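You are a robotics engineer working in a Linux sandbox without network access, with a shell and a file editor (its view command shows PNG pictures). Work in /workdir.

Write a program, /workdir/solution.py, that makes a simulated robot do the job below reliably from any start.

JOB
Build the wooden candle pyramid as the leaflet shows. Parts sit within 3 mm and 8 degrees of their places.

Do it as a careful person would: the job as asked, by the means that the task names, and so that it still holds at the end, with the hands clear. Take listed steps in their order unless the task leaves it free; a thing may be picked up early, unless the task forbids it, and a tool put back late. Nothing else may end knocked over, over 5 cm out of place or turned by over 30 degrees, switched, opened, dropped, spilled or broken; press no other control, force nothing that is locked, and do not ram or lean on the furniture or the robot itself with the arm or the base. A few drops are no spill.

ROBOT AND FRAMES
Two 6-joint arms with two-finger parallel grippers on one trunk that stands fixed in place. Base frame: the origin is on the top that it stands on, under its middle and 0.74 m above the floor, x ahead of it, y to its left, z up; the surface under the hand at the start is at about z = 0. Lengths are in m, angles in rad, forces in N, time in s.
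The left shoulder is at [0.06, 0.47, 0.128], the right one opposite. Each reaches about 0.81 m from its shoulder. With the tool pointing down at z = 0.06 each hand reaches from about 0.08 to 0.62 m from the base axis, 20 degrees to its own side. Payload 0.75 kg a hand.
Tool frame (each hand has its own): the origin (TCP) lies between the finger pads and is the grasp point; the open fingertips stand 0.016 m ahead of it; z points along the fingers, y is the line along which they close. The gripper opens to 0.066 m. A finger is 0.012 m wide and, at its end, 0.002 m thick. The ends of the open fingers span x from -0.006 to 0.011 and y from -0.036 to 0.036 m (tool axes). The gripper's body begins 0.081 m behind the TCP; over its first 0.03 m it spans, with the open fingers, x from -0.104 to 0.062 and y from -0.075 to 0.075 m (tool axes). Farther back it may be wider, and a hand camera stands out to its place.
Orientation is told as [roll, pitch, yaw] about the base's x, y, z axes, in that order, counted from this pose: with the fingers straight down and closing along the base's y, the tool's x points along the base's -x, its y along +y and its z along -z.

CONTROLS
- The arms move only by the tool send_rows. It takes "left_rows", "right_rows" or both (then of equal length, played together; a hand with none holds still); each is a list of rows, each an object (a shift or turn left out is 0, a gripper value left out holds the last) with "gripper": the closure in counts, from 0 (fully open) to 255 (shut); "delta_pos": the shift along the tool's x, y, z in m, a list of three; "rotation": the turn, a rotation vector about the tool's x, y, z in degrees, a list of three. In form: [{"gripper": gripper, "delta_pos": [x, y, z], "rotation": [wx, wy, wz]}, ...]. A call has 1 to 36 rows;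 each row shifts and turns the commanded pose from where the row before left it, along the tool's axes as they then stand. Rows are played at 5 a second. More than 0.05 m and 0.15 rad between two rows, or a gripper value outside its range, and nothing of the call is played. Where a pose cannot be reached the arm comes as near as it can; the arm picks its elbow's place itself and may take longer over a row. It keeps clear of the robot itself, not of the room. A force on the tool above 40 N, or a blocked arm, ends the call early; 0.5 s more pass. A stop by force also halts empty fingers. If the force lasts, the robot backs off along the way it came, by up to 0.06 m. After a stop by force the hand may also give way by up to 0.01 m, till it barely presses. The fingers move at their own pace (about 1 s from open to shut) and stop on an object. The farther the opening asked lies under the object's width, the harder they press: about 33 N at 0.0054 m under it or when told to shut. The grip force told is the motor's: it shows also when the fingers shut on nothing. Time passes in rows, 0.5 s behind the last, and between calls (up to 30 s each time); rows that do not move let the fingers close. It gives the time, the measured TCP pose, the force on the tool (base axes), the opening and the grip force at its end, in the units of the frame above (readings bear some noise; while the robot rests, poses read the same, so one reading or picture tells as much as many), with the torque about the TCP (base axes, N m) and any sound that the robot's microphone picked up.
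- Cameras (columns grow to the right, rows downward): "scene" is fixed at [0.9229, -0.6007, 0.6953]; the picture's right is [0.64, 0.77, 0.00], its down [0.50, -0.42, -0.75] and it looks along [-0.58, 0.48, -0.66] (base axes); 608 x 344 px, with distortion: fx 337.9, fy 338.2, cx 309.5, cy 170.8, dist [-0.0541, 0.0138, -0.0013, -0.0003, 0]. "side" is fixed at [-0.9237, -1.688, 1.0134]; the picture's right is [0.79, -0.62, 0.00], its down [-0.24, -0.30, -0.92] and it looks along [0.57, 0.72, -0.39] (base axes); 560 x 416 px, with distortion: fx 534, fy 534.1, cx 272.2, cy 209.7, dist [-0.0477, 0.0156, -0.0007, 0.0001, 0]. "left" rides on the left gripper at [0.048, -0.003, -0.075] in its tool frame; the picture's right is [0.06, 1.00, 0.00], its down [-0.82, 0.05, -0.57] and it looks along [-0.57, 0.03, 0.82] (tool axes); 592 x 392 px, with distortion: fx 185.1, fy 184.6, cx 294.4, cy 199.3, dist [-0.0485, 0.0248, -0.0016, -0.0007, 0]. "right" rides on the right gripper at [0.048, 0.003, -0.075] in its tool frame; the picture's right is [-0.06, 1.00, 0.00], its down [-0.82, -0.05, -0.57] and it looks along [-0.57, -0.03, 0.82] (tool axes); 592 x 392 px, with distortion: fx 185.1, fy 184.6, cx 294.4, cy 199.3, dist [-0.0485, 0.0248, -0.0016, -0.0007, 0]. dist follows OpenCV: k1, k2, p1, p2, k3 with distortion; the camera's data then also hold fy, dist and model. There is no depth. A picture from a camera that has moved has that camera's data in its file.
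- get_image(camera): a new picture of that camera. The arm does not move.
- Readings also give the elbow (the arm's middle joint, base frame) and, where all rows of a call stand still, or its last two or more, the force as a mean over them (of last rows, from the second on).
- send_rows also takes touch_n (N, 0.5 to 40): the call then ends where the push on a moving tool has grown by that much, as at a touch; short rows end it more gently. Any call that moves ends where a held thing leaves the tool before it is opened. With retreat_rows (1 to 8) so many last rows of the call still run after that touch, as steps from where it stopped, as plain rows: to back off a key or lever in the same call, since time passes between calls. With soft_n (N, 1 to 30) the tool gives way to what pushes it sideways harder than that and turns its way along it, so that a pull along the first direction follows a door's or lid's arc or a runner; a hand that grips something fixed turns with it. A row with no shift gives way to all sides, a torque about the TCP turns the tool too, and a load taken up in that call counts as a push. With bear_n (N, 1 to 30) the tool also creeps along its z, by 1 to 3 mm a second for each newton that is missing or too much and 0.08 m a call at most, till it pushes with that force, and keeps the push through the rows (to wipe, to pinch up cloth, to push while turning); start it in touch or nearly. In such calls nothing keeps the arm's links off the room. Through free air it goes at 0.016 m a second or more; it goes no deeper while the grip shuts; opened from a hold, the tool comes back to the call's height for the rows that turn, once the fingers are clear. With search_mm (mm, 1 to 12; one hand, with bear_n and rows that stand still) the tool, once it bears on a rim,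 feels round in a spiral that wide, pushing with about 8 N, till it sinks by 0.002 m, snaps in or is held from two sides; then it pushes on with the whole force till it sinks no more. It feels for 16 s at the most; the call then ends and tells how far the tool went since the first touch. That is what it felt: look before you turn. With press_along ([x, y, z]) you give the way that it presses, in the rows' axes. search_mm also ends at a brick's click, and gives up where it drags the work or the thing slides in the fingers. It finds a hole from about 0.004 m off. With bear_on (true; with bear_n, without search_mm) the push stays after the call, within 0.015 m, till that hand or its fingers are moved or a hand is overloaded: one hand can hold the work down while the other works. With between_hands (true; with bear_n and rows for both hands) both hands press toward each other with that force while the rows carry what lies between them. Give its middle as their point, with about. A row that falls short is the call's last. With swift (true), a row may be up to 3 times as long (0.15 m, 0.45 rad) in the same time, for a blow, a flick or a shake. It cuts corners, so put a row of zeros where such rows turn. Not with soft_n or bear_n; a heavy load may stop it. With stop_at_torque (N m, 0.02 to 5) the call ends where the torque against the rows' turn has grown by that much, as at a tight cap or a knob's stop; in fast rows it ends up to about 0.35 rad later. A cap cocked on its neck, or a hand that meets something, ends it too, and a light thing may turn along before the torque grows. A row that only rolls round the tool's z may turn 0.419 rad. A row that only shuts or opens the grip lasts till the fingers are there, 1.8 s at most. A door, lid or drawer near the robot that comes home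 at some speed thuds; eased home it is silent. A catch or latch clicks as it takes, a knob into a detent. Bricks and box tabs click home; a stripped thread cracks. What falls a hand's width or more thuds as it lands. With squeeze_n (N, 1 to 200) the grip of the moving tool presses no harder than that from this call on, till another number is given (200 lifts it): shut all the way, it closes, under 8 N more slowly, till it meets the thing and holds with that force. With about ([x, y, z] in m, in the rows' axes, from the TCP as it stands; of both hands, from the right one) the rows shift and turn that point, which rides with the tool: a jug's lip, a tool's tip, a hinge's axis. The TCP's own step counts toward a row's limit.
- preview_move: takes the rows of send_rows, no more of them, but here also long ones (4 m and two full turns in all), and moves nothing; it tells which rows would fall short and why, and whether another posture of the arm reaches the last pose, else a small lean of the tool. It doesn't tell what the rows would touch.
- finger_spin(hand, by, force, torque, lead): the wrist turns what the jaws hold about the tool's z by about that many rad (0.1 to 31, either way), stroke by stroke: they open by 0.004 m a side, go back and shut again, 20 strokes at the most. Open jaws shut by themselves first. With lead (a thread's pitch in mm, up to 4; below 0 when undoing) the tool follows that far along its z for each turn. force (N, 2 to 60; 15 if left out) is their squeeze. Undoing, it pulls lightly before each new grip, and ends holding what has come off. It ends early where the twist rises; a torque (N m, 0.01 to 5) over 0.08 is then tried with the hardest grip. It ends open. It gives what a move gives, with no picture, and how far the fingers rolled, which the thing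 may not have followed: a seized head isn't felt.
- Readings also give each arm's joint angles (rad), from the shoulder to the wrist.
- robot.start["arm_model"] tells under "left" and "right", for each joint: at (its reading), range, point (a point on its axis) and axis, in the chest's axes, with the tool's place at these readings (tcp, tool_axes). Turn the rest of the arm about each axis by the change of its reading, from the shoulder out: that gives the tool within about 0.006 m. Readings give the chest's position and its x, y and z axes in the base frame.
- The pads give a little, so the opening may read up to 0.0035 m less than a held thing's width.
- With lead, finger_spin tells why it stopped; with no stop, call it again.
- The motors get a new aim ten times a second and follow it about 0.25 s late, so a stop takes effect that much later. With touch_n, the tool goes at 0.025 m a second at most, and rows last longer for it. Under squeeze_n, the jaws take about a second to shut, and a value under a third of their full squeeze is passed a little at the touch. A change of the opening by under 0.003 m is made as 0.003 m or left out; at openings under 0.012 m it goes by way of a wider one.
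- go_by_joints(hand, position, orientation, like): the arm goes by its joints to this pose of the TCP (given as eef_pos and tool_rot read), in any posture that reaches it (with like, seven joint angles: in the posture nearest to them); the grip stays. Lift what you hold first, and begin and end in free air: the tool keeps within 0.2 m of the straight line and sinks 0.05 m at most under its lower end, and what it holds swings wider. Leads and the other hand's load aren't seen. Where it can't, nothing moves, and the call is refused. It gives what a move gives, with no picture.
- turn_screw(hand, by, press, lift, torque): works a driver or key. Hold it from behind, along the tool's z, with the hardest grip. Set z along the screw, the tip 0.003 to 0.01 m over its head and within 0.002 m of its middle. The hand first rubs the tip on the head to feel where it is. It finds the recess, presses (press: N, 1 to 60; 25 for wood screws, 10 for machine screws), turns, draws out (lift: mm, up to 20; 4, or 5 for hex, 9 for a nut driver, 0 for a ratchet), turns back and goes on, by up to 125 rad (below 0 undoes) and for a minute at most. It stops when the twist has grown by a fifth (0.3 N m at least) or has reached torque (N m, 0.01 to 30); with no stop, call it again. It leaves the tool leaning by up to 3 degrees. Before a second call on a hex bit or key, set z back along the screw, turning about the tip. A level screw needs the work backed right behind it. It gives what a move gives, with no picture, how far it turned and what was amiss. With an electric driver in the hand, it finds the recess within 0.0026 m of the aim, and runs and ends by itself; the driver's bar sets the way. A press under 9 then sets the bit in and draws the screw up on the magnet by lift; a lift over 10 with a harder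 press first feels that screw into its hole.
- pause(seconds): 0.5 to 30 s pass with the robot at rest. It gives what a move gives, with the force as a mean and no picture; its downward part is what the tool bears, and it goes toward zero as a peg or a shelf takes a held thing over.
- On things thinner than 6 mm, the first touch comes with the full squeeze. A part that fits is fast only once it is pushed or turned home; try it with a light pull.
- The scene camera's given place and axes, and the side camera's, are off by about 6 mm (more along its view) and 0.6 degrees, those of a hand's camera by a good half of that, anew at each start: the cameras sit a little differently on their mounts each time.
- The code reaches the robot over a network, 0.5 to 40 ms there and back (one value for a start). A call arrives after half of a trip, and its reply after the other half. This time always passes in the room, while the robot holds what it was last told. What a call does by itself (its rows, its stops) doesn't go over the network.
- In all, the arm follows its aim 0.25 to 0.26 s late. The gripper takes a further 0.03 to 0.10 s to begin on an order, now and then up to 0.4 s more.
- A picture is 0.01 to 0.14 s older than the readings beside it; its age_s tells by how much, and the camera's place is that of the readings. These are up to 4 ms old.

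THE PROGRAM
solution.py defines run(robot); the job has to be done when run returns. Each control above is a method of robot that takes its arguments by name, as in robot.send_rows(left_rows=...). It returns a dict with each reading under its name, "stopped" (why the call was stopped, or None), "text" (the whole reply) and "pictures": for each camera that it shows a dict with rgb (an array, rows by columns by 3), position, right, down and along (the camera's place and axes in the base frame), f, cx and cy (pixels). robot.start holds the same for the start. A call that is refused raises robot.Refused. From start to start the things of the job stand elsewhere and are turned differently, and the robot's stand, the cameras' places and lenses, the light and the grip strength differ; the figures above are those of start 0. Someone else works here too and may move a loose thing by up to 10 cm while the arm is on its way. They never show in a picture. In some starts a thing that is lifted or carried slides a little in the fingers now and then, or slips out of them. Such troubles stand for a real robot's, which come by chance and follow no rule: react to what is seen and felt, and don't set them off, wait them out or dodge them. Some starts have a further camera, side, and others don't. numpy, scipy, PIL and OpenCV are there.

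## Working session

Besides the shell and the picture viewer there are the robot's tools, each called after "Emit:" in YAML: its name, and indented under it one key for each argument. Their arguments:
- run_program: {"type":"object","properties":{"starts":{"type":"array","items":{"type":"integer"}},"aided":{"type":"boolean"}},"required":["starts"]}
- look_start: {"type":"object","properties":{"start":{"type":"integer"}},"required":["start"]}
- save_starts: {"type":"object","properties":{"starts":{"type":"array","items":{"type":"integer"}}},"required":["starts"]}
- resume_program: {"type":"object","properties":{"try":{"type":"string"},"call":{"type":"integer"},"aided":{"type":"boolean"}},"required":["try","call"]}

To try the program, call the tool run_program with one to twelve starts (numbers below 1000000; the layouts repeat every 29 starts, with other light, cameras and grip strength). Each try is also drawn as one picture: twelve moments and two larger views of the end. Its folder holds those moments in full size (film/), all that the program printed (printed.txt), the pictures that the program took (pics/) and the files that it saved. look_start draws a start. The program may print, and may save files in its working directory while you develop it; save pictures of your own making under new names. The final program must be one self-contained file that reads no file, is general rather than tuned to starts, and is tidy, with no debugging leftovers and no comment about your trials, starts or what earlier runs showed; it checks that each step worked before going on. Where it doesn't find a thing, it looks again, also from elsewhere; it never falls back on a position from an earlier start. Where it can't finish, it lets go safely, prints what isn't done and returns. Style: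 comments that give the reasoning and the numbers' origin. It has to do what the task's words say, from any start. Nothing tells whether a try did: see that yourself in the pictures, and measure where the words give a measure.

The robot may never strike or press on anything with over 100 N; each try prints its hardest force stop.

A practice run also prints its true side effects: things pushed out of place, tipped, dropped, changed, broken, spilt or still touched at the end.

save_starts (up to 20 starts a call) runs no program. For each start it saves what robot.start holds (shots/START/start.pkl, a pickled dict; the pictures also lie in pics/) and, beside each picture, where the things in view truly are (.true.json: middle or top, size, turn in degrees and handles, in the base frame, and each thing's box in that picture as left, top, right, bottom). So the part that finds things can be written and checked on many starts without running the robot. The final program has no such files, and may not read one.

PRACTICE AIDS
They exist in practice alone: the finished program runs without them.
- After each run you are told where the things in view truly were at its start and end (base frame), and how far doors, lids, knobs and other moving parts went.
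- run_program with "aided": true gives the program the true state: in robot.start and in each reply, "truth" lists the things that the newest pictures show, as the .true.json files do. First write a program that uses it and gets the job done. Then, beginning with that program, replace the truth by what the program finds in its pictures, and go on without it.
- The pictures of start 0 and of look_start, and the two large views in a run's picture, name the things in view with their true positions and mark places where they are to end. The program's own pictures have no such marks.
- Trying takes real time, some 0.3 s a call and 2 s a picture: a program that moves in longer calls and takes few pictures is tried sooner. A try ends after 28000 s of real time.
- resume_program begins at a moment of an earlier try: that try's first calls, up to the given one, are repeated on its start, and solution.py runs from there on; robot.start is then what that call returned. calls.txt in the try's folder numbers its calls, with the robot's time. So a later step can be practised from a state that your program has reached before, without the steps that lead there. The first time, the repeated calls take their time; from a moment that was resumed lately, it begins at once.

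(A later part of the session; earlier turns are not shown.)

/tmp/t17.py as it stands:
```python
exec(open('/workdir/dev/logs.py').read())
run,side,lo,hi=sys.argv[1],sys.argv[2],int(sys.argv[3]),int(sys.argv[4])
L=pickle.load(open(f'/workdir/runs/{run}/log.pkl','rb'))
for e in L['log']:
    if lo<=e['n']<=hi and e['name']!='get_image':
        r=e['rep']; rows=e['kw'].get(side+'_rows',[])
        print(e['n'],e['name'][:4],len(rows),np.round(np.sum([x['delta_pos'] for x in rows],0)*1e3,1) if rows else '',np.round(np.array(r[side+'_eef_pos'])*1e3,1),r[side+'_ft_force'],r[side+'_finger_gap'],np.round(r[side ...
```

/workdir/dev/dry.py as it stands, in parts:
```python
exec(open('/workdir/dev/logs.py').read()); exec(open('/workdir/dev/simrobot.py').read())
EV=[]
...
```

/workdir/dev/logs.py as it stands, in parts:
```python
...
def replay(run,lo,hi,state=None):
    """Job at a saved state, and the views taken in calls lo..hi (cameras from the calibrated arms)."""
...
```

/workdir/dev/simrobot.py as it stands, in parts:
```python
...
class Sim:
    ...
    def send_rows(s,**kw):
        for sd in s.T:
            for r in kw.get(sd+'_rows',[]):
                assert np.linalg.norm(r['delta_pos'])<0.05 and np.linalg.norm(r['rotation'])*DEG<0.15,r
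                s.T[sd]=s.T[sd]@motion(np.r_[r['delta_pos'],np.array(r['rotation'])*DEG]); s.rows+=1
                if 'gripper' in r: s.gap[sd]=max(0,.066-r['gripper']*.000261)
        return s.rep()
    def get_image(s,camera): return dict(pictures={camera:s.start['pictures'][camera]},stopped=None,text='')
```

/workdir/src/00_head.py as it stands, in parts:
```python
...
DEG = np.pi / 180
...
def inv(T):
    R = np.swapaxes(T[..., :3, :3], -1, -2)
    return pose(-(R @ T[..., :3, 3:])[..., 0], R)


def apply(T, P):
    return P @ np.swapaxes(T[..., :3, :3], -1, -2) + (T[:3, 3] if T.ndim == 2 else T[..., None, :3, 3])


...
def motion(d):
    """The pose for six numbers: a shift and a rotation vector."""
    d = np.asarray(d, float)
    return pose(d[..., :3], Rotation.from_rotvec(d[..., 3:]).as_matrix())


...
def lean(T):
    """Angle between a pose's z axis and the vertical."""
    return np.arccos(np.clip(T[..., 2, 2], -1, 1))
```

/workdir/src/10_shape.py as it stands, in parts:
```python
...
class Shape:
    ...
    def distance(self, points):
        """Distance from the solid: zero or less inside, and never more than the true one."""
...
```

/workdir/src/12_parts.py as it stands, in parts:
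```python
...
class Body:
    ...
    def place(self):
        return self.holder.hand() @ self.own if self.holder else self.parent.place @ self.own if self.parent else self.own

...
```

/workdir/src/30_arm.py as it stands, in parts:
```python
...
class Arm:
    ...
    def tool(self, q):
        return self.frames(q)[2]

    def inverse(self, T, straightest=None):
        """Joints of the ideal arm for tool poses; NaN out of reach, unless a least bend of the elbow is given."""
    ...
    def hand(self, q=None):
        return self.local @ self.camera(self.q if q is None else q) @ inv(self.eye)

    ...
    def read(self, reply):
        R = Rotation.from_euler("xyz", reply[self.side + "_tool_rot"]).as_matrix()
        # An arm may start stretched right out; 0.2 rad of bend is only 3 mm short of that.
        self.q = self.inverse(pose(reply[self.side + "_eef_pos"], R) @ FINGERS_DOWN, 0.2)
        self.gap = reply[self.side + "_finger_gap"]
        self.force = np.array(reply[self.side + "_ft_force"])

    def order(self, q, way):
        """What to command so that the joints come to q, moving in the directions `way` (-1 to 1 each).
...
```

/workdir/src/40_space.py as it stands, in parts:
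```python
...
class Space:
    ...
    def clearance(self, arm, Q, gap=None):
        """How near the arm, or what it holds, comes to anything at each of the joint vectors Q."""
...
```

View /workdir/runs/041_start141/film.png

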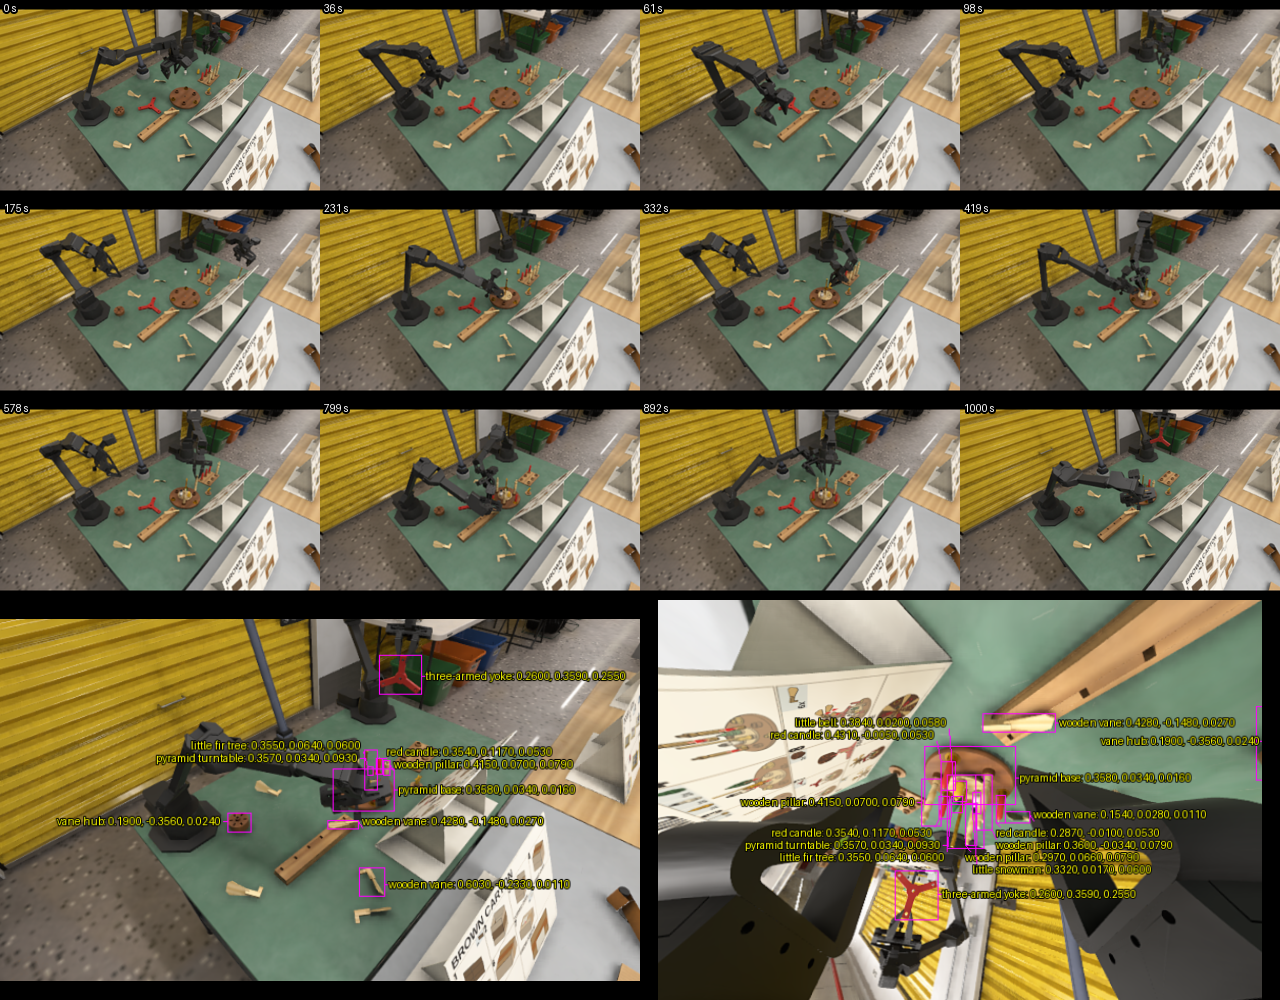

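```bash
cd /workdir; cat pic | head -30; ./pic 0.7 041_141:514 041_141:519 041_141:533 041_141:536 041_141:539 041_141:540 && echo ok; python3 /tmp/t17.py 041_start141 left 530 541 | cut -c1-200
```

```text
#!/usr/bin/env python3
# pic scale run:call[:k] ...   -> the k-th fit picture of that call
import sys,glob,cv2,numpy as np
sc=float(sys.argv[1]); ims=[]
for a in sys.argv[2:]:
    run,call,*k=a.split(':'); d=glob.glob(f'/workdir/runs/{run.replace("_","_start")}')[0]
    fs=sorted(glob.glob(f'{d}/fits/{int(call):03d}_*.jpg'),key=lambda f:int(f.split('_')[-1][:-4])); im=cv2.imread(fs[int(k[0]) if k else -1])
    ims+=[cv2.resize(im[:,j:j+440],None,fx=sc,fy=sc,interpolation=cv2.INTER_AREA) for j in range(0,im.shape[1],440)]
nc=min(len(ims),int(3.6/sc))
while len(ims)%nc: ims.append(ims[0]*0)
cv2.imwrite('/workdir/v/a.png',np.vstack([np.hstack(ims[i:i+nc]) for i in range(0,len(ims),nc)]))
530 send 7 [-15.7   0.4 -25.1] [ 267.2 -158.4   39.3] [-1.5, 4.3, -2.0] 0.0209 [ 1.29  0.89  0.    0.88 -0.18  0.87  0.32] [0.1338, 0.21, 0.272]
531 send 5 [-11.7   0.  -20.5] [ 267.  -158.9   58.7] [2.0, -6.1, -1.4] 0.0209 [ 1.29  0.87  0.    0.84 -0.17  0.93  0.31] [0.1338, 0.212, 0.2748]
534 send 26 [ -67.2  187.6 -126. ] [359.   19.3 207.9] [3.0, -8.6, 2.4] 0.0211 [ 1.16  0.5   0.    1.02 -0.51  1.43  1.23] [0.1368, 0.2909, 0.3628]
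535 go_b 0  [359.   19.3 207.9] [-0.7, 0.6, -1.3] 0.0211 [ 1.16  0.5   0.    1.02 -0.51  1.43  1.23] [0.1368, 0.2909, 0.3628]
537 send 4 [2.8 1.2 7.7] [359.1  18.9 197.1] [2.8, -5.9, 1.4] 0.0211 [ 1.16  0.5   0.    1.06 -0.51  1.4   1.25] [0.1381, 0.291, 0.3641]
538 send 0  [359.4  19.1 198.3] [0.5, -0.2, -0.9] 0.0211 [ 1.16  0.5   0.    1.06 -0.51  1.4   1.25] [0.1381, 0.291, 0.3641]
541 send 6 [-3.7 -1.9 -8.4] [359.1  19.6 212.1] [-2.2, 5.5, -2.8] 0.0211 [ 1.16  0.5   0.    1.01 -0.5   1.44  1.23] [0.1381, 0.291, 0.3641]Traceback (most recent call last):
  File "/workdir/./pic", line 7, in <module>
    fs=sorted(glob.glob(f'{d}/fits/{int(call):03d}_*.jpg'),key=lambda f:int(f.split('_')[-1][:-4])); im=cv2.imread(fs[int(k[0]) if k else -1])
                                                                                                                   ~~^^^^^^^^^^^^^^^^^^^^^^^^
IndexError: list index out of range
```

```bash
cd /workdir; ls runs/041_start141/fits | tail -20 | tr '\n' ' '; ls runs/041_start141/pics/*.png | tail -22 | xargs -n1 basename | tr '\n' ' '
python3 - <<'E'
import cv2,glob,numpy as np
fs=sorted(glob.glob('/workdir/runs/041_start141/pics/*.png'))[-15:-6]
ims=[]
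for f in fs:
    im=cv2.imread(f); im=cv2.resize(im,(520,344)); cv2.putText(im,f.split('/')[-1],(5,20),0,0.6,(0,255,255),2); ims.append(im)
cv2.imwrite('/workdir/v/a.png',np.vstack([np.hstack(ims[i:i+3]) for i in (0,3,6)]))
E
```

```text
501_183.jpg 501_184.jpg 504_185.jpg 509_186.jpg 514_187.jpg 514_188.jpg 519_189.jpg 519_190.jpg 519_191.jpg 523_192.jpg 523_193.jpg 532_194.jpg 532_195.jpg 533_196.jpg 536_197.jpg 536_198.jpg 540_199.jpg 540_200.jpg 556_201.jpg 556_202.jpg 545_left.png 549_left.png 550_right.png 552_left.png 553_right.png 557_left.png 558_right.png 563_left.png 564_right.png 569_left.png 573_left.png 583_left.png 584_right.png 587_left.png 590_left.png 591_right.png 596_right.png 598_right.png 600_right.png 602_right.png 605_right.png 608_right.png 
```

View /workdir/v/a.png

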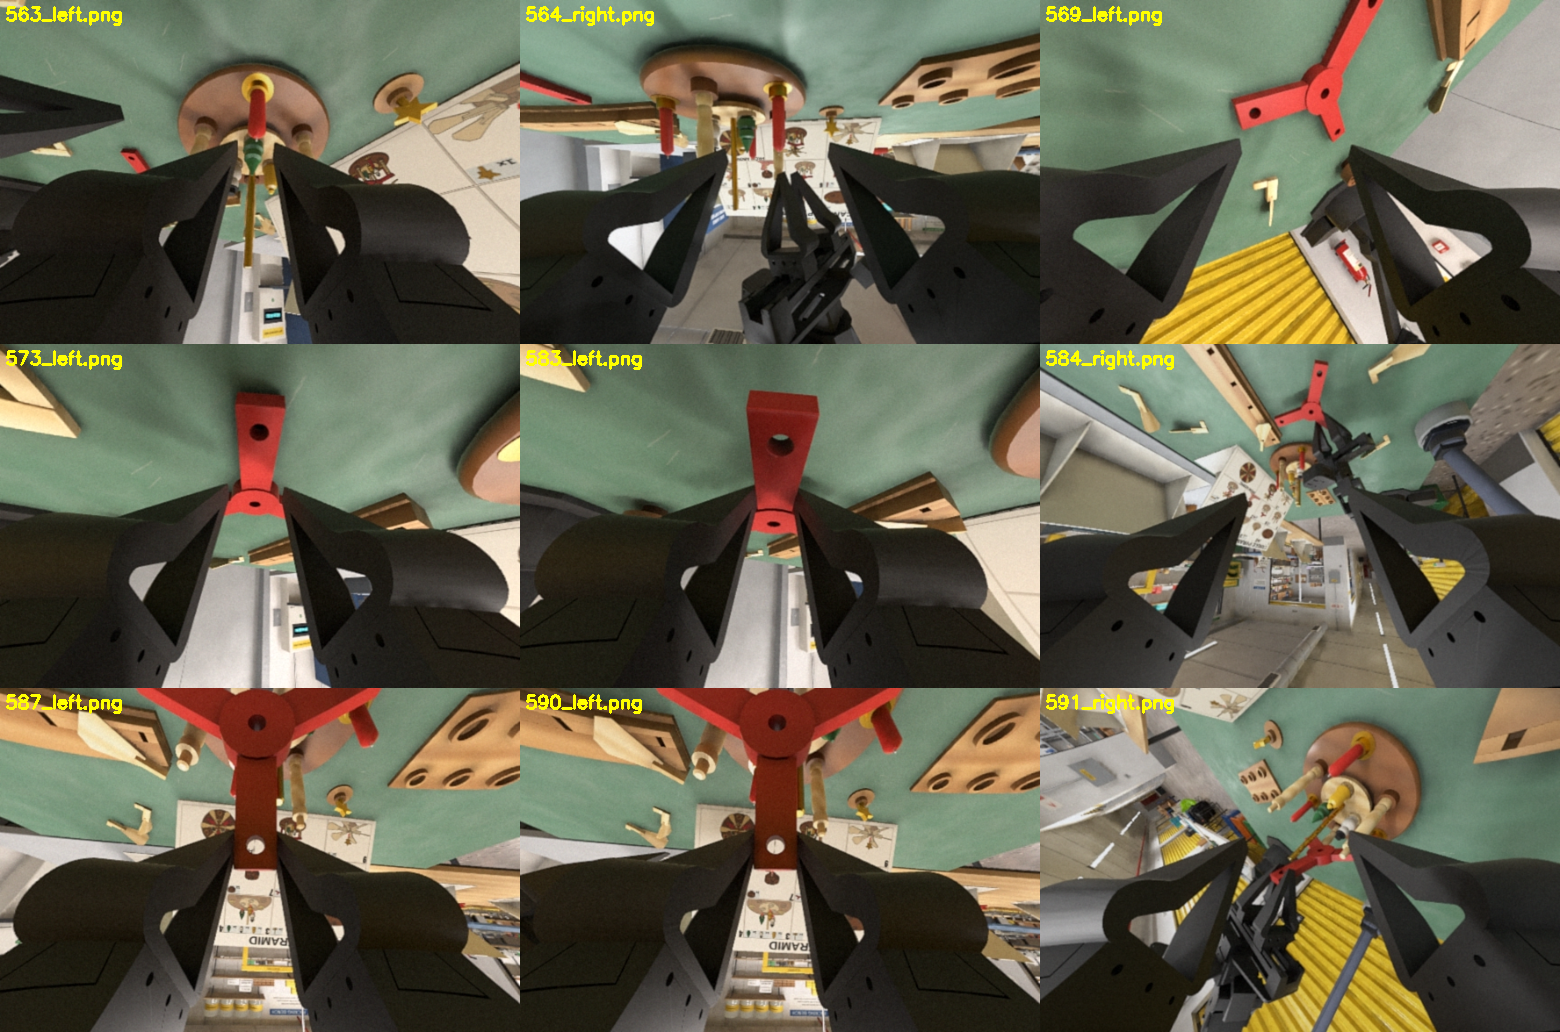

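```bash
cd /workdir; cat dev/logs.py | head -70; cat src/30_arm.py
```

```text
exec(open('/workdir/dev/load.py').read())
sys.path.insert(0,'/workdir')
def Zp(x,y,z,deg): return shift(x,y,z)@turn(2,deg*DEG)
def truth_bodies(T):
    B=[]; pil=[t for t in T if 'pillar' in t['name']]; can=[t for t in T if 'candle' in t['name']]
    for t in T:
        n=t['name'].split()[-1]; x,y,z=t['centre']; a=t['yaw']
        if n=='base': B.append(Body(n,Zp(x,y,0,a+90)))
        elif n=='turntable': B.append(Body(n,Zp(x,y,0,a-90)))
        elif n=='yoke': B.append(Body(n,Zp(x,y,0,a+90)@shift(-0.0157)))
        elif n=='hub': B.append(Body(n,Zp(x,y,0,a)))
        elif n in('pillar','candle'): B.append(Body(n,Zp(x,y,0.008,0)))
        elif n!='vane': B.append(Body(n,Zp(x,y,0,0)))
    if len(pil+can)==6:
        c=np.mean([t['centre'] for t in pil+can],0); B.append(Body('rack',Zp(c[0],c[1],0,pil[0]['yaw']+90)))
    return B
def load_run(run):
    L=pickle.load(open(f'/workdir/runs/{run}/log.pkl','rb')); S=Space(Fake(L['start'])); V=[]
    for arm in S.arms: find_fingers([View(arm,arm.q,[],L['start']['pictures'][arm.side])])
    files=iter(sorted((f for f in glob.glob(f'/workdir/runs/{run}/pics/*.png') if '/000_' not in f),key=lambda f:int(f.split('/')[-1].split('_')[0])))
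    for e in L['log']:
        if e['name']=='get_image':
            (c,p),=e['rep']['pictures'].items(); p=dict(p,rgb=cv2.imread(next(files))[:,:,::-1])
            arm=S.arms[c=='right']; v=View(arm,arm.q,S.bodies,p); v.tag=L.get('tags',{}).get(e['n']); v.n=e['n']; V.append(v)
        else:
            for arm in S.arms: arm.read(e['rep'])
    return S,V,L
def get_truth(s):
    import lay,os; d=os.getcwd(); os.chdir('/workdir'); T=lay.truth(s); os.chdir(d); return T
def calibrated(s,run='011'):
    S,V,L=load_run(f'{run}_start{s}'); err,eyes,Tb,T0=pickle.load(open(f'/workdir/dev/cal{s}.pkl','rb'))
    for a,e,y in zip(S.arms,err,eyes): a.eye=y; a.calibrate(e)
    B=truth_bodies(get_truth(s)); D=Tb@inv(T0)
    for b in B: b.own=D@b.own
    for v in V: v.C=v.expected=v.arm.camera(v.q)
    return S,V,B,D
def states(run,kind='state'): return {int(f.split('_')[-1][:-4]):f for f in sorted(glob.glob(f'/workdir/runs/{run}/{kind}_*.pkl'),key=lambda f:int(f.split('_')[-1][:-4]))}
def replay(run,lo,hi,state=None):
    """Job at a saved state, and the views taken in calls lo..hi (cameras from the calibrated arms)."""
    L=pickle.load(open(f'/workdir/runs/{run}/log.pkl','rb')); all_={**states(run),**states(run,'trouble')}
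    st=pickle.load(open(all_[state if state else min(states(run))],'rb')); S=Job(Fake(st['start'])); set_state(S,st); V=[]
    keep=[(a.q,a.gap,a.local) for a in S.arms]
    for a in S.arms: a.local=np.eye(4)
    files=iter(sorted((f for f in glob.glob(f'/workdir/runs/{run}/pics/*.png') if '/000_' not in f),key=lambda f:int(f.split('/')[-1].split('_')[0])))
    for e in L['log']:
        if e['name']=='get_image':
            f=next(files)
            if lo<=e['n']<=hi:
                (c,p),=e['rep']['pictures'].items(); arm=S.arms[c=='right']; v=View(arm,arm.q,S.bodies,dict(p,rgb=cv2.imread(f)[:,:,::-1])); v.n=e['n']; V.append(v)
        else:
            for arm in S.arms: arm.read(e['rep'])
    for a,k in zip(S.arms,keep): a.q,a.gap,a.local=k
    return S,V
# ---------------------------------------------------------------------------- arms

# Link lengths and joint ranges from robot.start["arm_model"]; the ranges keep a margin, and the
# wrist stays bent one way, so that each pose has a single posture.
SHOULDER, UPPER, FORE, HAND = np.array([0.06, 0.47, 0.128]), np.array([0.05955, 0.0, 0.3]), 0.3, 0.1997
LOWEST = np.array([-3.0, -1.7, 0.45, -2.6, 0.22, -2.95])
HIGHEST = np.array([3.0, 1.15, 2.95, 2.6, 2.1, 2.95])
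WIDEST, EMPTY = 66 * MM, 0.6 * MM  # the fingers wide open, and shut on nothing (a blade reads 1.4 mm)
PAD_GIVE = 4.5 * MM  # the opening reads up to 3.5 mm under a held thing's width; 1 mm more for the width's own error
FINGERS_DOWN = np.diag([-1.0, 1.0, -1.0, 1.0])  # the tool at roll = pitch = yaw = 0
# The hand cameras on their mounts as the task tells them (shift, rotation vector).
MOUNTS = {"left": motion([0.048, -0.0029, -0.0747, -0.4901, -0.4620, 1.4593]),
          "right": motion([0.048, 0.0029, -0.0747, -0.4688, -0.4981, 1.5739])}


def outreach(q):
    """How far the wrist is beyond the 50 mm round the shoulder's upright axis, where the arm would whip round."""
    return UPPER[0] * np.cos(q[..., 1]) + UPPER[2] * np.sin(q[..., 1]) + FORE * np.sin(q[..., 1] + q[..., 2]) - 50 * MM


class Arm:
    """One arm: its kinematics, what is known of their errors, and its motion.

    Joint vectors q are always in terms of the readings. hand(q) is where the fingers then truly are."""

    def __init__(self, robot, side):
        self.robot, self.side = robot, side
        self.sign = 1.0 if side == "left" else -1.0
        self.shoulder = SHOULDER * [1, self.sign, 1]
        self.eye = MOUNTS[side]     # the camera in the fingers' frame
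        self.local = np.eye(4)      # what the last look showed of the error that remains at this place
        self.other = None
        self.held, self.width = None, 0.0  # the body in its fingers, and how wide it is there
        self.gain = np.ones(3)      # colour balance of its camera
        self.failures = []          # hand poses at which the present step has gone wrong
        self.trim = np.zeros(6)
        self.calibrate(np.zeros(18))
        self.read(robot.start)
        self.aim = self.q

    def frames(self, q):
        """Elbow, wrist and tool poses of the ideal arm."""
        elbow = pose(self.shoulder) @ turn(2, q[..., 0]) @ turn(1, q[..., 1]) @ pose(UPPER) @ turn(1, q[..., 2])
        wrist = elbow @ shift(z=FORE) @ turn(2, q[..., 3]) @ turn(1, q[..., 4])
        return elbow, wrist, wrist @ turn(2, q[..., 5]) @ shift(z=HAND)

    def tool(self, q):
        return self.frames(q)[2]

    def inverse(self, T, straightest=None):
        """Joints of the ideal arm for tool poses; NaN out of reach, unless a least bend of the elbow is given."""
        w = T[..., :3, 3] - HAND * T[..., :3, 2] - self.shoulder
        out, upper, rake = np.hypot(w[..., 0], w[..., 1]), np.linalg.norm(UPPER), np.arctan2(UPPER[0], UPPER[2])
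        c = (out ** 2 + w[..., 2] ** 2 - upper ** 2 - FORE ** 2) / (2 * upper * FORE)
        c = np.minimum(c, np.cos(straightest)) if straightest else np.where(np.abs(c) <= 1, c, np.nan)
        bend = np.arccos(c)
        q0 = np.arctan2(w[..., 1], w[..., 0])
        q1 = np.arctan2(out, w[..., 2]) - np.arctan2(FORE * np.sin(bend), upper + FORE * c) - rake
        M = turn(1, -q1 - bend - rake) @ turn(2, -q0) @ T
        return np.stack([q0, q1, bend + rake, np.arctan2(M[..., 1, 2], M[..., 0, 2]),
                         np.arccos(np.clip(M[..., 2, 2], -1, 1)), np.arctan2(M[..., 2, 1], -M[..., 2, 0])], -1)

    def calibrate(self, errors):
        """errors: the joints' zeros, the seat of the arm's foot and the seat of the camera (6 each)."""
        self.errors, self.zeros = errors, errors[:6]
        self.foot = pose(self.shoulder) @ motion(errors[6:12]) @ pose(-self.shoulder)
        self.mount = self.eye @ motion(errors[12:])

    def camera(self, q):
        return self.foot @ self.tool(q + self.zeros) @ self.mount

    def hand(self, q=None):
        return self.local @ self.camera(self.q if q is None else q) @ inv(self.eye)

    def joints(self, H):
        """Readings at which the fingers are at the poses H; NaN where the arm can't get there."""
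        q = self.inverse(inv(self.local @ self.foot) @ H @ (self.eye @ inv(self.mount))) - self.zeros
        return np.where((((q > LOWEST) & (q < HIGHEST)).all(-1) & (outreach(q) > 0))[..., None], q, np.nan)

    def read(self, reply):
        R = Rotation.from_euler("xyz", reply[self.side + "_tool_rot"]).as_matrix()
        # An arm may start stretched right out; 0.2 rad of bend is only 3 mm short of that.
        self.q = self.inverse(pose(reply[self.side + "_eef_pos"], R) @ FINGERS_DOWN, 0.2)
        self.gap = reply[self.side + "_finger_gap"]
        self.force = np.array(reply[self.side + "_ft_force"])

    def order(self, q, way):
        """What to command so that the joints come to q, moving in the directions `way` (-1 to 1 each).

        Each joint sags under its load and sticks within a band of friction. Both were measured by stepping
        to and fro at many postures: in mrad, with the shoulder's load in N m from the links' weights."""
        elbow, wrist, tool = (np.einsum("...i,...i", T[..., :2, 3] - self.shoulder[:2], turn(2, q[..., 0])[..., :2, 0])
                              for T in self.frames(q))
        load = (7.6 * elbow + 8.5 * wrist + 4.0 * tool)[..., None]
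        shoulder = np.eye(6)[1]
        sag = np.array([0, 1.5, 6.8, 0, 1.5, 0]) + 3.2 * load * shoulder
        band = np.array([2.3, 8.2, 7.2, 2.6, 3.6, 3.0]) + 1.6 * np.abs(load) * shoulder
        return q + (band * way - sag) * 1e-3 + self.trim

    def sync(self):
        """Make the robot's commanded pose a known one, the one that holds the arm where it is."""
        self.trim = np.zeros(6)
        self.aim = self.order(self.q, 0)
        T = self.tool(self.aim) @ FINGERS_DOWN
        try:
            self.read(self.robot.go_by_joints(hand=self.side, position=T[:3, 3].tolist(),
                                              orientation=Rotation.from_matrix(T[:3, :3]).as_euler("xyz").tolist()))
        except self.robot.Refused:
            self.aim = self.q

    def solids(self):
        """The arm as an obstacle: shapes with their poses."""
        elbow, wrist, _ = (self.foot @ T for T in self.frames(self.q + self.zeros))
        upper = elbow @ turn(1, np.arctan2(UPPER[0], UPPER[2]) - self.q[2] - self.zeros[2]) @ shift(z=-FORE)
        H = self.hand()
        return [(LINK, upper), (LINK, elbow), (PALM, H)] + [(shape, H @ shift(y=s * self.gap / 2)) for s, shape in FINGERS]

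    def send(self, aims, grip=None, **options):
        """Play joint aims as rows, and see that the robot played them all and that nothing fell."""
        for first in range(0, len(aims), 36):
            part = aims[first:first + 36]
            T = self.tool(np.vstack([self.aim, part]))
            rows = [{"delta_pos": d[:3].tolist(), "rotation": (d[3:] / DEG).tolist()} for d in change(T[:-1], T[1:])]
            if grip is not None:
                rows[0]["gripper"] = grip
            try:
                reply = self.robot.send_rows(**{self.side + "_rows": rows}, **options)
            except self.robot.Refused as refusal:
                self.sync()
                raise Trouble(f"the {self.side} arm refused: {refusal}")
            self.aim, why = part[-1], reply["stopped"] or ""
            arms = [self, self.other]
            for arm in arms:
                arm.read(reply)
            fallen = [arm.held for arm in arms if arm.held and (arm.gap < EMPTY or "left the tool" in why and arm.side + " hand" in why)]
            if why or "out of reach" in reply["text"] or "would meet" in reply["text"] or fallen:
                for body in fallen:
                    body.attach()
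                for arm in arms:
                    arm.sync()
                raise Lost(fallen[0]) if fallen else Trouble(f"the {self.side} arm was stopped")

    def follow(self, path, **options):
        """Move through these joints, one row each, and come to rest at the last."""
        steps = np.diff(np.vstack([self.q, path]), axis=0)
        way = np.clip((steps + np.vstack([steps[1:], steps[-1:]])) / 0.003, -1, 1)
        aims = self.order(np.asarray(path), way)
        self.send(np.vstack([aims, aims[-1], self.order(path[-1], 0.5 * way[-1])]), **options)

    def swing(self, stops, **options):
        """Go from one joint vector to the next, at up to 0.035 m and 0.12 rad a row, easing into each."""
        path, here = [], self.q
        for q in stops:
            T = self.tool(np.linspace(here, q, 13))
            steps = change(T[:-1], T[1:])
            rows = 12 * max(np.linalg.norm(steps[:, :3], axis=1).max() / 0.035, np.linalg.norm(steps[:, 3:], axis=1).max() / 0.12)
            pace = np.r_[0.5, np.ones(int(rows)), 0.6, 0.3, 0.1]
            path += list(here + np.outer(np.cumsum(pace) / pace.sum(), q - here))
            here = q
        self.trim = np.zeros(6)
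        self.follow(path, **options)

    def line(self, A, B, step):
        """Joints along the straight way from hand pose A to B, at most `step` apart; NaN where it can't be."""
        d = change(A, B)
        n = 1 + int(max(np.linalg.norm(d[:3]), 0.12 * np.linalg.norm(d[3:])) / step)
        return self.joints(A @ motion(np.outer(np.arange(1, n + 1) / n, d)))

    def glide(self, H, step=8 * MM, slack=7 * MM):
        """Go straight to H. In free air the hand ends within 4 mm of it, or twice that if the arm is stretched out;
        `slack` short of it means that it is held up."""
        path, way = self.line(self.hand(), H, step), unit((H - self.hand())[:3, 3])
        if np.isnan(path).any():
            raise Trouble(f"the {self.side} arm can't reach")
        self.follow(path)
        miss = (H - self.hand())[:3, 3]
        if max(miss @ way, np.linalg.norm(miss) / 2) > slack:
            self.sync()
            raise Trouble(f"the {self.side} hand is held up")

    def settle(self, H, within=0.5 * MM, step=8 * MM):
        """Glide to H, then take up what friction leaves of the way."""
        self.glide(H, step)
        for _ in range(2):
            if np.linalg.norm(self.hand()[:3, 3] - H[:3, 3]) < within:
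                break
            q = self.joints(H)
            self.trim = np.clip(self.trim + 0.4 * (q - self.q), -0.006, 0.006)
            self.follow([q])

    def grip(self, gap, rows=3, **options):
        """Open or shut the fingers where the arm stands; 0.262 mm a count."""
        self.send(np.tile(self.aim, (rows, 1)), grip=counts(gap), **options)


def counts(gap):
    return int(np.clip(round((WIDEST - gap) / 0.000261), 0, 255)) if gap > 0 else 255
```

```bash
cd /workdir; ./mk >/dev/null 2>&1; cat > /tmp/t22.py <<'E'
exec(open('/workdir/dev/logs.py').read())
run='041_start141'
L=pickle.load(open(f'/workdir/runs/{run}/log.pkl','rb'))
S,V=replay(run,530,540,541)
print([ (b.kind,b.holder and b.holder.side) for b in S.bodies if b.holder])
arm=S.arms[0]; arm.local=np.eye(4)
S0,_=replay(run,530,540,514)
for b,b0 in zip(S.bodies,S0.bodies):
    if b.kind=='base': b.own=b0.own
ents={e['n']:e for e in L['log']}
print(ents[534].keys())
arm.read(ents[531]['rep']); q0=arm.q
rows=ents[534]['kw']['left_rows'] if 'kw' in ents[534] else ents[534]['args']['left_rows']
T=arm.tool(arm.order(q0,0.5*np.array([0,-1,0,0,0,0])))
y=arm.held
for i,r in enumerate(rows):
    T=T@motion(np.r_[r['delta_pos'],np.array(r['rotation'])*DEG])
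    q=arm.inverse(T); q=q-(arm.order(q,0)-q)
    H=arm.hand(q); P=apply(H@y.own,y.shape.skin)
    ds=sorted((b.shape.distance(apply(inv(b.place),P)).min()*1e3,b.kind) for b in S.bodies if b is not y)[:2]
    print(i,np.round(H[:3,3]*1e3),np.round((H@y.own)[:3,3]*1e3),'%.0f'%(lean(H@y.own)/DEG),np.round(q,2),'%.0f'%(S.clearance(arm,q[None])[0]*1e3),[(round(d),k) for d,k in ds])
print(S.base.place[:3,3], [ (b.kind,np.round(b.place[:3,3]*1e3)) for b in S.bodies if b.kind in('pillar','turntable')])
print(ents[534]['rep']['text'][:600])
E
python3 /tmp/t22.py 2>&1 | tail -40 | cut -c1-260
```

```text
4 [ 260. -123.  109.] [ 278. -152.   89.] 2 [-1.29  0.66  1.07  0.18  0.88 -0.34] 30 [(55, 'vane'), (63, 'candle')]
5 [ 265. -120.  115.] [ 283. -148.   94.] 1 [-1.29  0.66  1.05  0.2   0.92 -0.37] 27 [(51, 'vane'), (58, 'candle')]
6 [ 274. -113.  127.] [ 295. -140.  105.] 1 [-1.28  0.66  1.01  0.23  0.99 -0.45] 16 [(51, 'candle'), (61, 'vane')]
7 [ 283. -105.  139.] [ 306. -130.  117.] 1 [-1.28  0.66  0.97  0.26  1.05 -0.52] 7 [(50, 'candle'), (55, 'pillar')]
8 [292. -97. 151.] [ 317. -119.  129.] 1 [-1.27  0.65  0.94  0.29  1.12 -0.59] 6 [(41, 'pillar'), (47, 'candle')]
9 [301. -87. 164.] [ 327. -107.  142.] 1 [-1.26  0.65  0.9   0.32  1.19 -0.66] 3 [(35, 'pillar'), (49, 'candle')]
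10 [309. -77. 177.] [337. -95. 155.] 1 [-1.25  0.64  0.86  0.34  1.26 -0.74] 5 [(31, 'pillar'), (48, 'turntable')]
11 [317. -66. 191.] [347. -81. 169.] 1 [-1.25  0.64  0.82  0.37  1.33 -0.81] -0 [(32, 'pillar'), (36, 'turntable')]
12 [324. -55. 204.] [355. -66. 182.] 1 [-1.24  0.64  0.78  0.4   1.39 -0.88] 6 [(33, 'turntable'), (34, 'pillar')]
13 [331. -42. 218.] [363. -51. 196.] 1 [-1.23  0.63  0.75  0.43  1.46 -0.96] 10 [(34, 'turntable'), (45, 'pillar')]
14 [337. -29. 232.] [370. -35. 210.] 1 [-1.22  0.63  0.71  0.46  1.53 -1.03] 6 [(34, 'turntable'), (60, 'pillar')]
15 [342. -16. 245.] [375. -18. 224.] 1 [-1.22  0.63  0.67  0.49  1.6  -1.1 ] 24 [(41, 'turntable'), (68, 'pillar')]
16 [344.  -7. 254.] [378.  -7. 233.] 2 [-1.21  0.62  0.65  0.51  1.64 -1.15] 14 [(47, 'turntable'), (72, 'pillar')]
17 [346.  -4. 251.] [380.  -3. 230.] 1 [-1.21  0.63  0.64  0.52  1.66 -1.17] 10 [(45, 'turntable'), (70, 'pillar')]
18 [346.  -2. 255.] [379.  -0. 234.] 2 [-1.21  0.62  0.65  0.52  1.66 -1.17] 7 [(47, 'turntable'), (73, 'pillar')]
19 [349.   2. 247.] [383.   3. 226.] 2 [-1.2   0.59  0.72  0.51  1.61 -1.19] 7 [(41, 'turntable'), (66, 'pillar')]
20 [356.  12. 232.] [390.  14. 211.] 2 [-1.18  0.54  0.88  0.51  1.52 -1.21] 5 [(33, 'turntable'), (52, 'pillar')]
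21 [359.  20. 222.] [392.  22. 201.] 2 [-1.17  0.5   0.97  0.51  1.47 -1.23] 4 [(30, 'turntable'), (44, 'pillar')]
22 [360.  24. 217.] [394.  26. 196.] 2 [-1.16  0.48  1.01  0.51  1.44 -1.24] 4 [(28, 'turntable'), (41, 'pillar')]
23 [360.  26. 215.] [394.  27. 194.] 2 [-1.16  0.48  1.03  0.51  1.43 -1.24] 5 [(27, 'turntable'), (39, 'pillar')]
24 [360.  26. 215.] [394.  27. 194.] 2 [-1.16  0.48  1.03  0.51  1.43 -1.24] 5 [(27, 'turntable'), (39, 'pillar')]
25 [360.  25. 211.] [394.  26. 190.] 1 [-1.16  0.49  1.02  0.51  1.43 -1.24] 9 [(22, 'turntable'), (37, 'pillar')]
[ 0.39  0.02 -0.  ] [('pillar', array([431., -33.,  18.])), ('pillar', array([426.,  84.,  18.])), ('pillar', array([327.,  21.,  18.])), ('turntable', array([394.,  24.,  18.]))]
clock: 948.5
left_eef_pos: [0.359, 0.0193, 0.2079]
left_tool_rot: [-0.009, -0.541, 0.051]
left_ft_force: [3.0, -8.6, 2.4]
left_moment: [0.13, 0.0, 0.03]
left_finger_gap: 0.0211
left_gripper_force: 33.4
left_joint angles: [1.164, 0.497, 0.0, 1.021, -0.506, 1.429, 1.234]
left_elbow: [0.1368, 0.2909, 0.3628]
right_eef_pos: [0.2511, -0.3426, 0.3298]
right_tool_rot: [-0.002, -0.602, 1.23]
right_ft_force: [0.5, 0.0, 0.6]
right_moment: [0.01, 0.02, 0.02]
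right_finger_gap: 0.066
right_gripper_force: 0.1
right_joint angles: [0.136, -0.641, 0.0, 1.906, 0.527, 1.569, -1.012]
right_elbow: [-0.0709, -0.488
```

```bash
cd /workdir; cp solution.py /tmp/solution_keep.py; cat > /tmp/mkprobe.py <<'E'
import pickle,sys
L=pickle.load(open('/workdir/runs/041_start141/log.pkl','rb'))
e=[e for e in L['log'] if e['n']==534][0]
kw=e.get('kw') or e.get('args')
cuts=eval(sys.argv[1])
open('/workdir/solution.py','w').write(f'''
ROWS={kw['left_rows']!r}
CUTS={cuts!r}
def show(robot,k):
    r=robot.get_image(camera="scene")
    for t in r.get("truth",[]):
        if any(w in t["name"] for w in ("yoke","base")): print(k,t["name"],t["centre"],t["yaw"],t.get("size"))
def run(robot):
    show(robot,0)
    for a,b in zip(CUTS,CUTS[1:]):
        r=robot.send_rows(left_rows=ROWS[a:b]); print(b,r["left_eef_pos"],r["left_ft_force"],r["left_finger_gap"],r["stopped"])
        show(robot,b)
''')
E
python3 /tmp/mkprobe.py "[0,6,9,12,15,18,21,26]"; tail -12 solution.py | cut -c1-150
```

```text
ROWS=[{'delta_pos': [0.0004243140633808373, 0.001026604118047475, -0.01167860762686778], 'rotation': [-0.09571254361598906, -0.35033156379110575, -0.2
CUTS=[0, 6, 9, 12, 15, 18, 21, 26]
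def show(robot,k):
    r=robot.get_image(camera="scene")
    for t in r.get("truth",[]):
        if any(w in t["name"] for w in ("yoke","base")): print(k,t["name"],t["centre"],t["yaw"],t.get("size"))
def run(robot):
    show(robot,0)
    for a,b in zip(CUTS,CUTS[1:]):
        r=robot.send_rows(left_rows=ROWS[a:b]); print(b,r["left_eef_pos"],r["left_ft_force"],r["left_finger_gap"],r["stopped"])
        show(robot,b)
```

Emit:
resume_program:
  try: "041_start141"
  call: 533
  aided: true

```text
start 141: the program ran to its end; ended at 952 s after 15 calls; force stops 0; side effects: cp yoke is still touched; picture: runs/042_start141/film.png
truly, at the start (base frame, m): pyramid base middle [0.394, 0.022, 0.016], turned 92.0 degrees; wooden pillar middle [0.416, 0.387, 0.069], turned -85.0 degrees; red candle middle [0.356, 0.382, 0.043], turned -85.0 degrees; wooden pillar middle [0.42, 0.327, 0.069], turned -85.0 degrees; red candle middle [0.361, 0.322, 0.043], turned -85.0 degrees; wooden pillar middle [0.425, 0.267, 0.069], turned -85.0 degrees; red candle middle [0.365, 0.262, 0.043], turned -85.0 degrees; pyramid turntable middle [0.576, 0.4, 0.075], turned 165.0 degrees; little fir tree middle [0.302, 0.442, 0.026], turned 167.0 degrees; little snowman middle [0.224, 0.243, 0.026], turned 54.0 degrees; little bell middle [0.294, 0.319, 0.024], turned -103.0 degrees; three-armed yoke middle [0.3, -0.185, 0.007], turned -90.0 degrees; vane hub middle [0.19, -0.356, 0.024], turned 112.0 degrees; wooden vane middle [0.154, 0.028, 0.011], turned 21.0 degrees; wooden vane middle [0.603, -0.233, 0.011], turned -29.0 degrees; wooden vane middle [0.428, -0.148, 0.027], turned -127.0 degrees
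truly, at the end (base frame, m): pyramid base middle [0.394, 0.022, 0.016], turned 92.0 degrees; wooden pillar middle [0.331, 0.028, 0.079], turned -135.0 degrees; red candle middle [0.349, 0.093, 0.053], turned -135.0 degrees; wooden pillar middle [0.425, 0.082, 0.079], turned -135.0 degrees; red candle middle [0.355, -0.052, 0.053], turned -132.0 degrees; wooden pillar middle [0.43, -0.035, 0.079], turned -89.0 degrees; red candle middle [0.476, 0.026, 0.053], turned 123.0 degrees; pyramid turntable middle [0.393, 0.022, 0.093], turned 93.0 degrees; little fir tree middle [0.377, 0.047, 0.06], turned -133.0 degrees; little snowman middle [0.38, -0.004, 0.06], turned 70.0 degrees; little bell middle [0.423, 0.023, 0.058], turned 80.0 degrees; three-armed yoke middle [0.325, 0.026, 0.132], turned -119.0 degrees; vane hub middle [0.19, -0.356, 0.024], turned 112.0 degrees; wooden vane middle [0.154, 0.028, 0.011], turned 21.0 degrees; wooden vane middle [0.603, -0.233, 0.011], turned -29.0 degrees; wooden vane middle [0.428, -0.148, 0.027], turned -127.0 degrees
0 pyramid base [0.394, 0.022, 0.016] 92.0 [0.206, 0.206, 0.031]
0 three-armed yoke [0.3, -0.185, 0.046] -90.0 [0.151, 0.131, 0.014]
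6 [0.2599, -0.1229, 0.1001] [1.0, -1.3, -3.1] 0.0209 None
6 pyramid base [0.394, 0.022, 0.016] 92.0 [0.206, 0.206, 0.031]
6 three-armed yoke [0.294, -0.148, 0.087] -88.0 [0.151, 0.131, 0.014]
9 [0.2872, -0.1005, 0.1365] [-0.2, -1.1, -3.1] 0.0216 None
9 pyramid base [0.394, 0.022, 0.016] 92.0 [0.206, 0.206, 0.031]
9 three-armed yoke [0.273, -0.069, 0.055] -166.0 [0.151, 0.131, 0.014]
12 [0.3135, -0.0705, 0.1757] [1.9, -1.7, -3.5] 0.0214 None
12 pyramid base [0.394, 0.022, 0.016] 92.0 [0.206, 0.206, 0.031]
12 three-armed yoke [0.292, -0.043, 0.094] -151.0 [0.151, 0.131, 0.014]
15 [0.3341, -0.0341, 0.2195] [0.0, -0.1, -3.9] 0.0214 None
15 pyramid base [0.394, 0.022, 0.016] 92.0 [0.206, 0.206, 0.031]
15 three-armed yoke [0.308, -0.016, 0.136] -131.0 [0.151, 0.131, 0.014]
18 [0.3424, -0.0097, 0.2458] [-0.9, 2.2, -3.7] 0.0214 None
18 pyramid base [0.394, 0.022, 0.016] 92.0 [0.206, 0.206, 0.031]
18 three-armed yoke [0.315, 0.001, 0.162] -118.0 [0.151, 0.131, 0.014]
21 [0.3546, 0.0057, 0.226] [3.9, -10.0, 2.5] 0.0214 None
21 pyramid base [0.394, 0.022, 0.016] 92.0 [0.206, 0.206, 0.031]
21 three-armed yoke [0.326, 0.017, 0.141] -118.0 [0.151, 0.131, 0.014]
26 [0.3554, 0.0163, 0.2159] [0.7, -5.7, 2.9] 0.0214 None
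26 pyramid base [0.394, 0.022, 0.016] 92.0 [0.206, 0.206, 0.031]
26 three-armed yoke [0.325, 0.026, 0.132] -119.0 [0.151, 0.131, 0.014]
```

```bash
cd /workdir; cp /tmp/solution_keep.py solution.py; cat src/20_vision.py | sed -n '/^def search/,$p'; sed -n 36,50p src/12_parts.py; cat runs/03[0-9]*/notes.txt runs/04[01]*/notes.txt | awk '$3=="grip"{n++; if($5<0.33) print $4,$5,$6} END{print n}' | sort | tr '\n' ';'
```

```text
def search(views, body, motions, starts=None, count=700):
    """Random search for a body about its pose, or about each of several, with normal numbers put through
    `motions`. It narrows in from a blurred picture to a sharp one and returns the best score."""
    results = []
    for start in [body.own] if starts is None else starts:
        body.own = start
        sights, size = [], 1.0
        for view in views:
            (points, uv, normal, outline, weight), = view.edges([body])
            if len(points) > 5:
                some = RANDOM.choice(len(points), min(len(points), 110), replace=False, p=weight / weight.sum())
                T = view.seen(body)
                sights.append((view, T, points[some], normal[some], outline[some], weight.sum() ** 0.5))
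                moved = view.project(apply(T @ motion(RANDOM.normal(size=(20, 6)) @ motions.T), points[some]))
                size = max(size, np.median(np.abs(moved - uv[some])) * 1.5)
        best, scale, top = np.zeros((1, 6)), 1.0, -1.0
        while sights and scale * size > 0.45:
            blur = 5.0 if scale * size > 12 else 2.5 if scale * size > 4 else 1.0
            n = count if scale == 1 else count // 3
            tries = np.vstack([best, best[RANDOM.integers(len(best), size=n)] + scale * RANDOM.normal(size=(n, 6))])
            moves, score = motion(tries @ motions.T), -0.004 * (tries ** 2).sum(1)
            for view, T, points, normal, outline, share in sights:
                uv, field = view.project(apply(T @ moves, points)), view.field(COLOURS[body.kind], blur)
                value = view.sample(field, uv)
                value = (value[..., 0] * (normal[:, 0] ** 2 - normal[:, 1] ** 2) + value[..., 1] * 2 * normal[:, 0] * normal[:, 1]).mean(1)
                if outline.any():
                    across = normal[outline] * (1 + blur)
                    inner, outer = (view.sample(field, uv[:, outline] + s * across)[..., 2].mean(1) for s in (-1, 1))
                    value += 0.6 * inner - 0.3 * outer
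                score += value * share / sum(s[-1] for s in sights)
            order = np.argsort(-score)
            best, top, scale = tries[order[:6]], score[order[0]], scale * 0.4
        results.append((top, start @ motion(motions @ best[0])))
    results.sort(key=lambda r: -r[0])
    body.own = results[0][1]
    return results


WIDE_FIT = (10, 4.0), (5, 2.0), (3, 1.2), (3, 0.9)


def fit(views, free, stages=WIDE_FIT[1:]):
    """Fit bodies and cameras to the edges in the pictures.

    free maps each body to its spread about its present pose, or to (pose, spread). Each stage gives how far
    edges are sought and their scale in px. Returns for each body the share of its edges that were found and
    their number; view.firmness tells how well each camera is pinned down."""
    bodies = list(free)
    priors = [p if isinstance(p, tuple) else (b.own, p) for b, p in free.items()] + [(v.expected, v.spread) for v in views]
    slot = {item: np.arange(6 * k, 6 * k + 6) for k, item in enumerate(bodies + list(views))}
    weights = [np.linalg.inv(S @ S.T) for _, S in priors]
    for reach, scale in stages:
        matches = [(view, body, points, uv, normal, weight, *view.steps(uv, normal, reach))
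                   for view in views for body, (points, uv, normal, _, weight) in zip(bodies, view.edges(bodies)) if len(points) > 2]
        for _ in range(3):
            A, b = np.zeros((6 * len(slot), 6 * len(slot))), np.zeros(6 * len(slot))
            found = {body: np.zeros(2) for body in bodies}
            for view in views:
                view.firmness = np.zeros((6, 6))
            for view, body, points, uv, normal, weight, offsets, strength in matches:
                T = view.seen(body)
                P = apply(T, points)
                miss = offsets - ((view.project(P) - uv) * normal).sum(1)[:, None]
                trust = strength ** 2 / (strength ** 2 + 100) / (1 + (miss / scale) ** 2) ** 2
                pick = np.arange(len(P)), (trust * strength ** 0.3).argmax(1)
                miss, trust = miss[pick], trust[pick] * weight
                found[body] += trust.sum(), weight.sum()
                g = normal * view.f / P[:, 2:]
                g = np.c_[g, -(g * P[:, :2]).sum(1) / P[:, 2]]  # px of miss per m in the camera's frame

                def lever(frame):
                    g_there = g @ frame[:3, :3]
                    return np.c_[g_there, np.cross(apply(inv(frame), P), g_there)]

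                columns = {link: lever(view.seen(link)) for link in body.chain if link in slot}
                if body.holder is not view.arm:
                    columns[view] = -lever(np.eye(4))
                    view.firmness += columns[view].T @ (columns[view] * trust[:, None]) / scale ** 2
                    if body.holder and view.mate in slot:
                        columns[view.mate] = lever(inv(view.C) @ view.mate.C)
                J, at = np.hstack(list(columns.values())), np.concatenate([slot[item] for item in columns])
                A[np.ix_(at, at)] += J.T @ (J * trust[:, None]) / scale ** 2
                b[at] += J.T @ (trust * miss) / scale ** 2
            now = [body.own for body in bodies] + [view.C for view in views]
            for at, T, (T0, _), W in zip(slot.values(), now, priors, weights):
                A[np.ix_(at, at)] += W
                b[at] -= W @ change(T0, T)
            moves = motion(np.linalg.solve(A, b).reshape(-1, 6))
            for body, move in zip(bodies, moves):
                body.own = body.own @ move
            for view, move in zip(views, moves[len(bodies):]):
                view.C = view.C @ move
    return {body: (hit / max(total, 1), total) for body, (hit, total) in found.items()}


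}
COLOURS = dict(base="brown", hub="brown", turntable="pale", vane="birch", pillar="pale", rack="wood", rail="wood", holder="wood",
               yoke="red", candle="red", bell="yellow", star="yellow", tree="green", snowman="grey", leaflet="white", tips="black")
FIGURES = ["bell", "tree", "snowman"]  # counter-clockwise from above, as the leaflet has them
FRONT = np.pi  # the bearing on the base of the cup that the leaflet has in front
# Directions in a part that can point up when it has fallen (faces of its convex hull under its centre of mass).
FALLEN = dict(vane=[(0, 0.22, -0.97), (0, 0.71, -0.71), (-0.19, -0.68, 0.71)], tree=[(0.97, 0, -0.25)], snowman=[(1, 0, -0.1)],
              bell=[(1, 0, -0.12)], pillar=[(1, 0, 0)], candle=[(1, 0, 0)], star=[(0, 1, 0)], yoke=[],
              hub=[(0.725, 0, 0.69), (1, 0, 0), (0.4, 0, -0.917), (0, 0, -1)], turntable=[(0.28, 0, 0.96), (0.95, 0, -0.3)])

# The hand, in the fingers' frame. A finger's y counts from the plane of its pad: TIP is the outline that
# its own camera sees, FINGER holds all of it.
TIP = np.array([(8.2, 0, 17.5), (-1.25, 0, 17.5), (18.4, 6, -31.6), (-26.2, 6.8, -56), (18.4, 21, -31.6), (-26.2, 29, -56)])
FINGER = np.array([(8.6, -0.4, 18), (-1.7, -0.4, 18), (8.6, 2.6, 18), (-1.7, 2.6, 18), (19, 5.5, -31), (-27, 6, -56),
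                   (19, 22, -31), (-27, 30, -56), (23, 5, -83), (-21, 5, -83), (23, 43, -83), (-21, 43, -83), (22, 42, -46), (-21, 42, -46)])
3028;pillar 0.272 109;pillar 0.305 105;pillar 0.328 109;star 0.322 65.4;vane 0.277 130;yoke 0.143 123;yoke 0.238 82.4;
```

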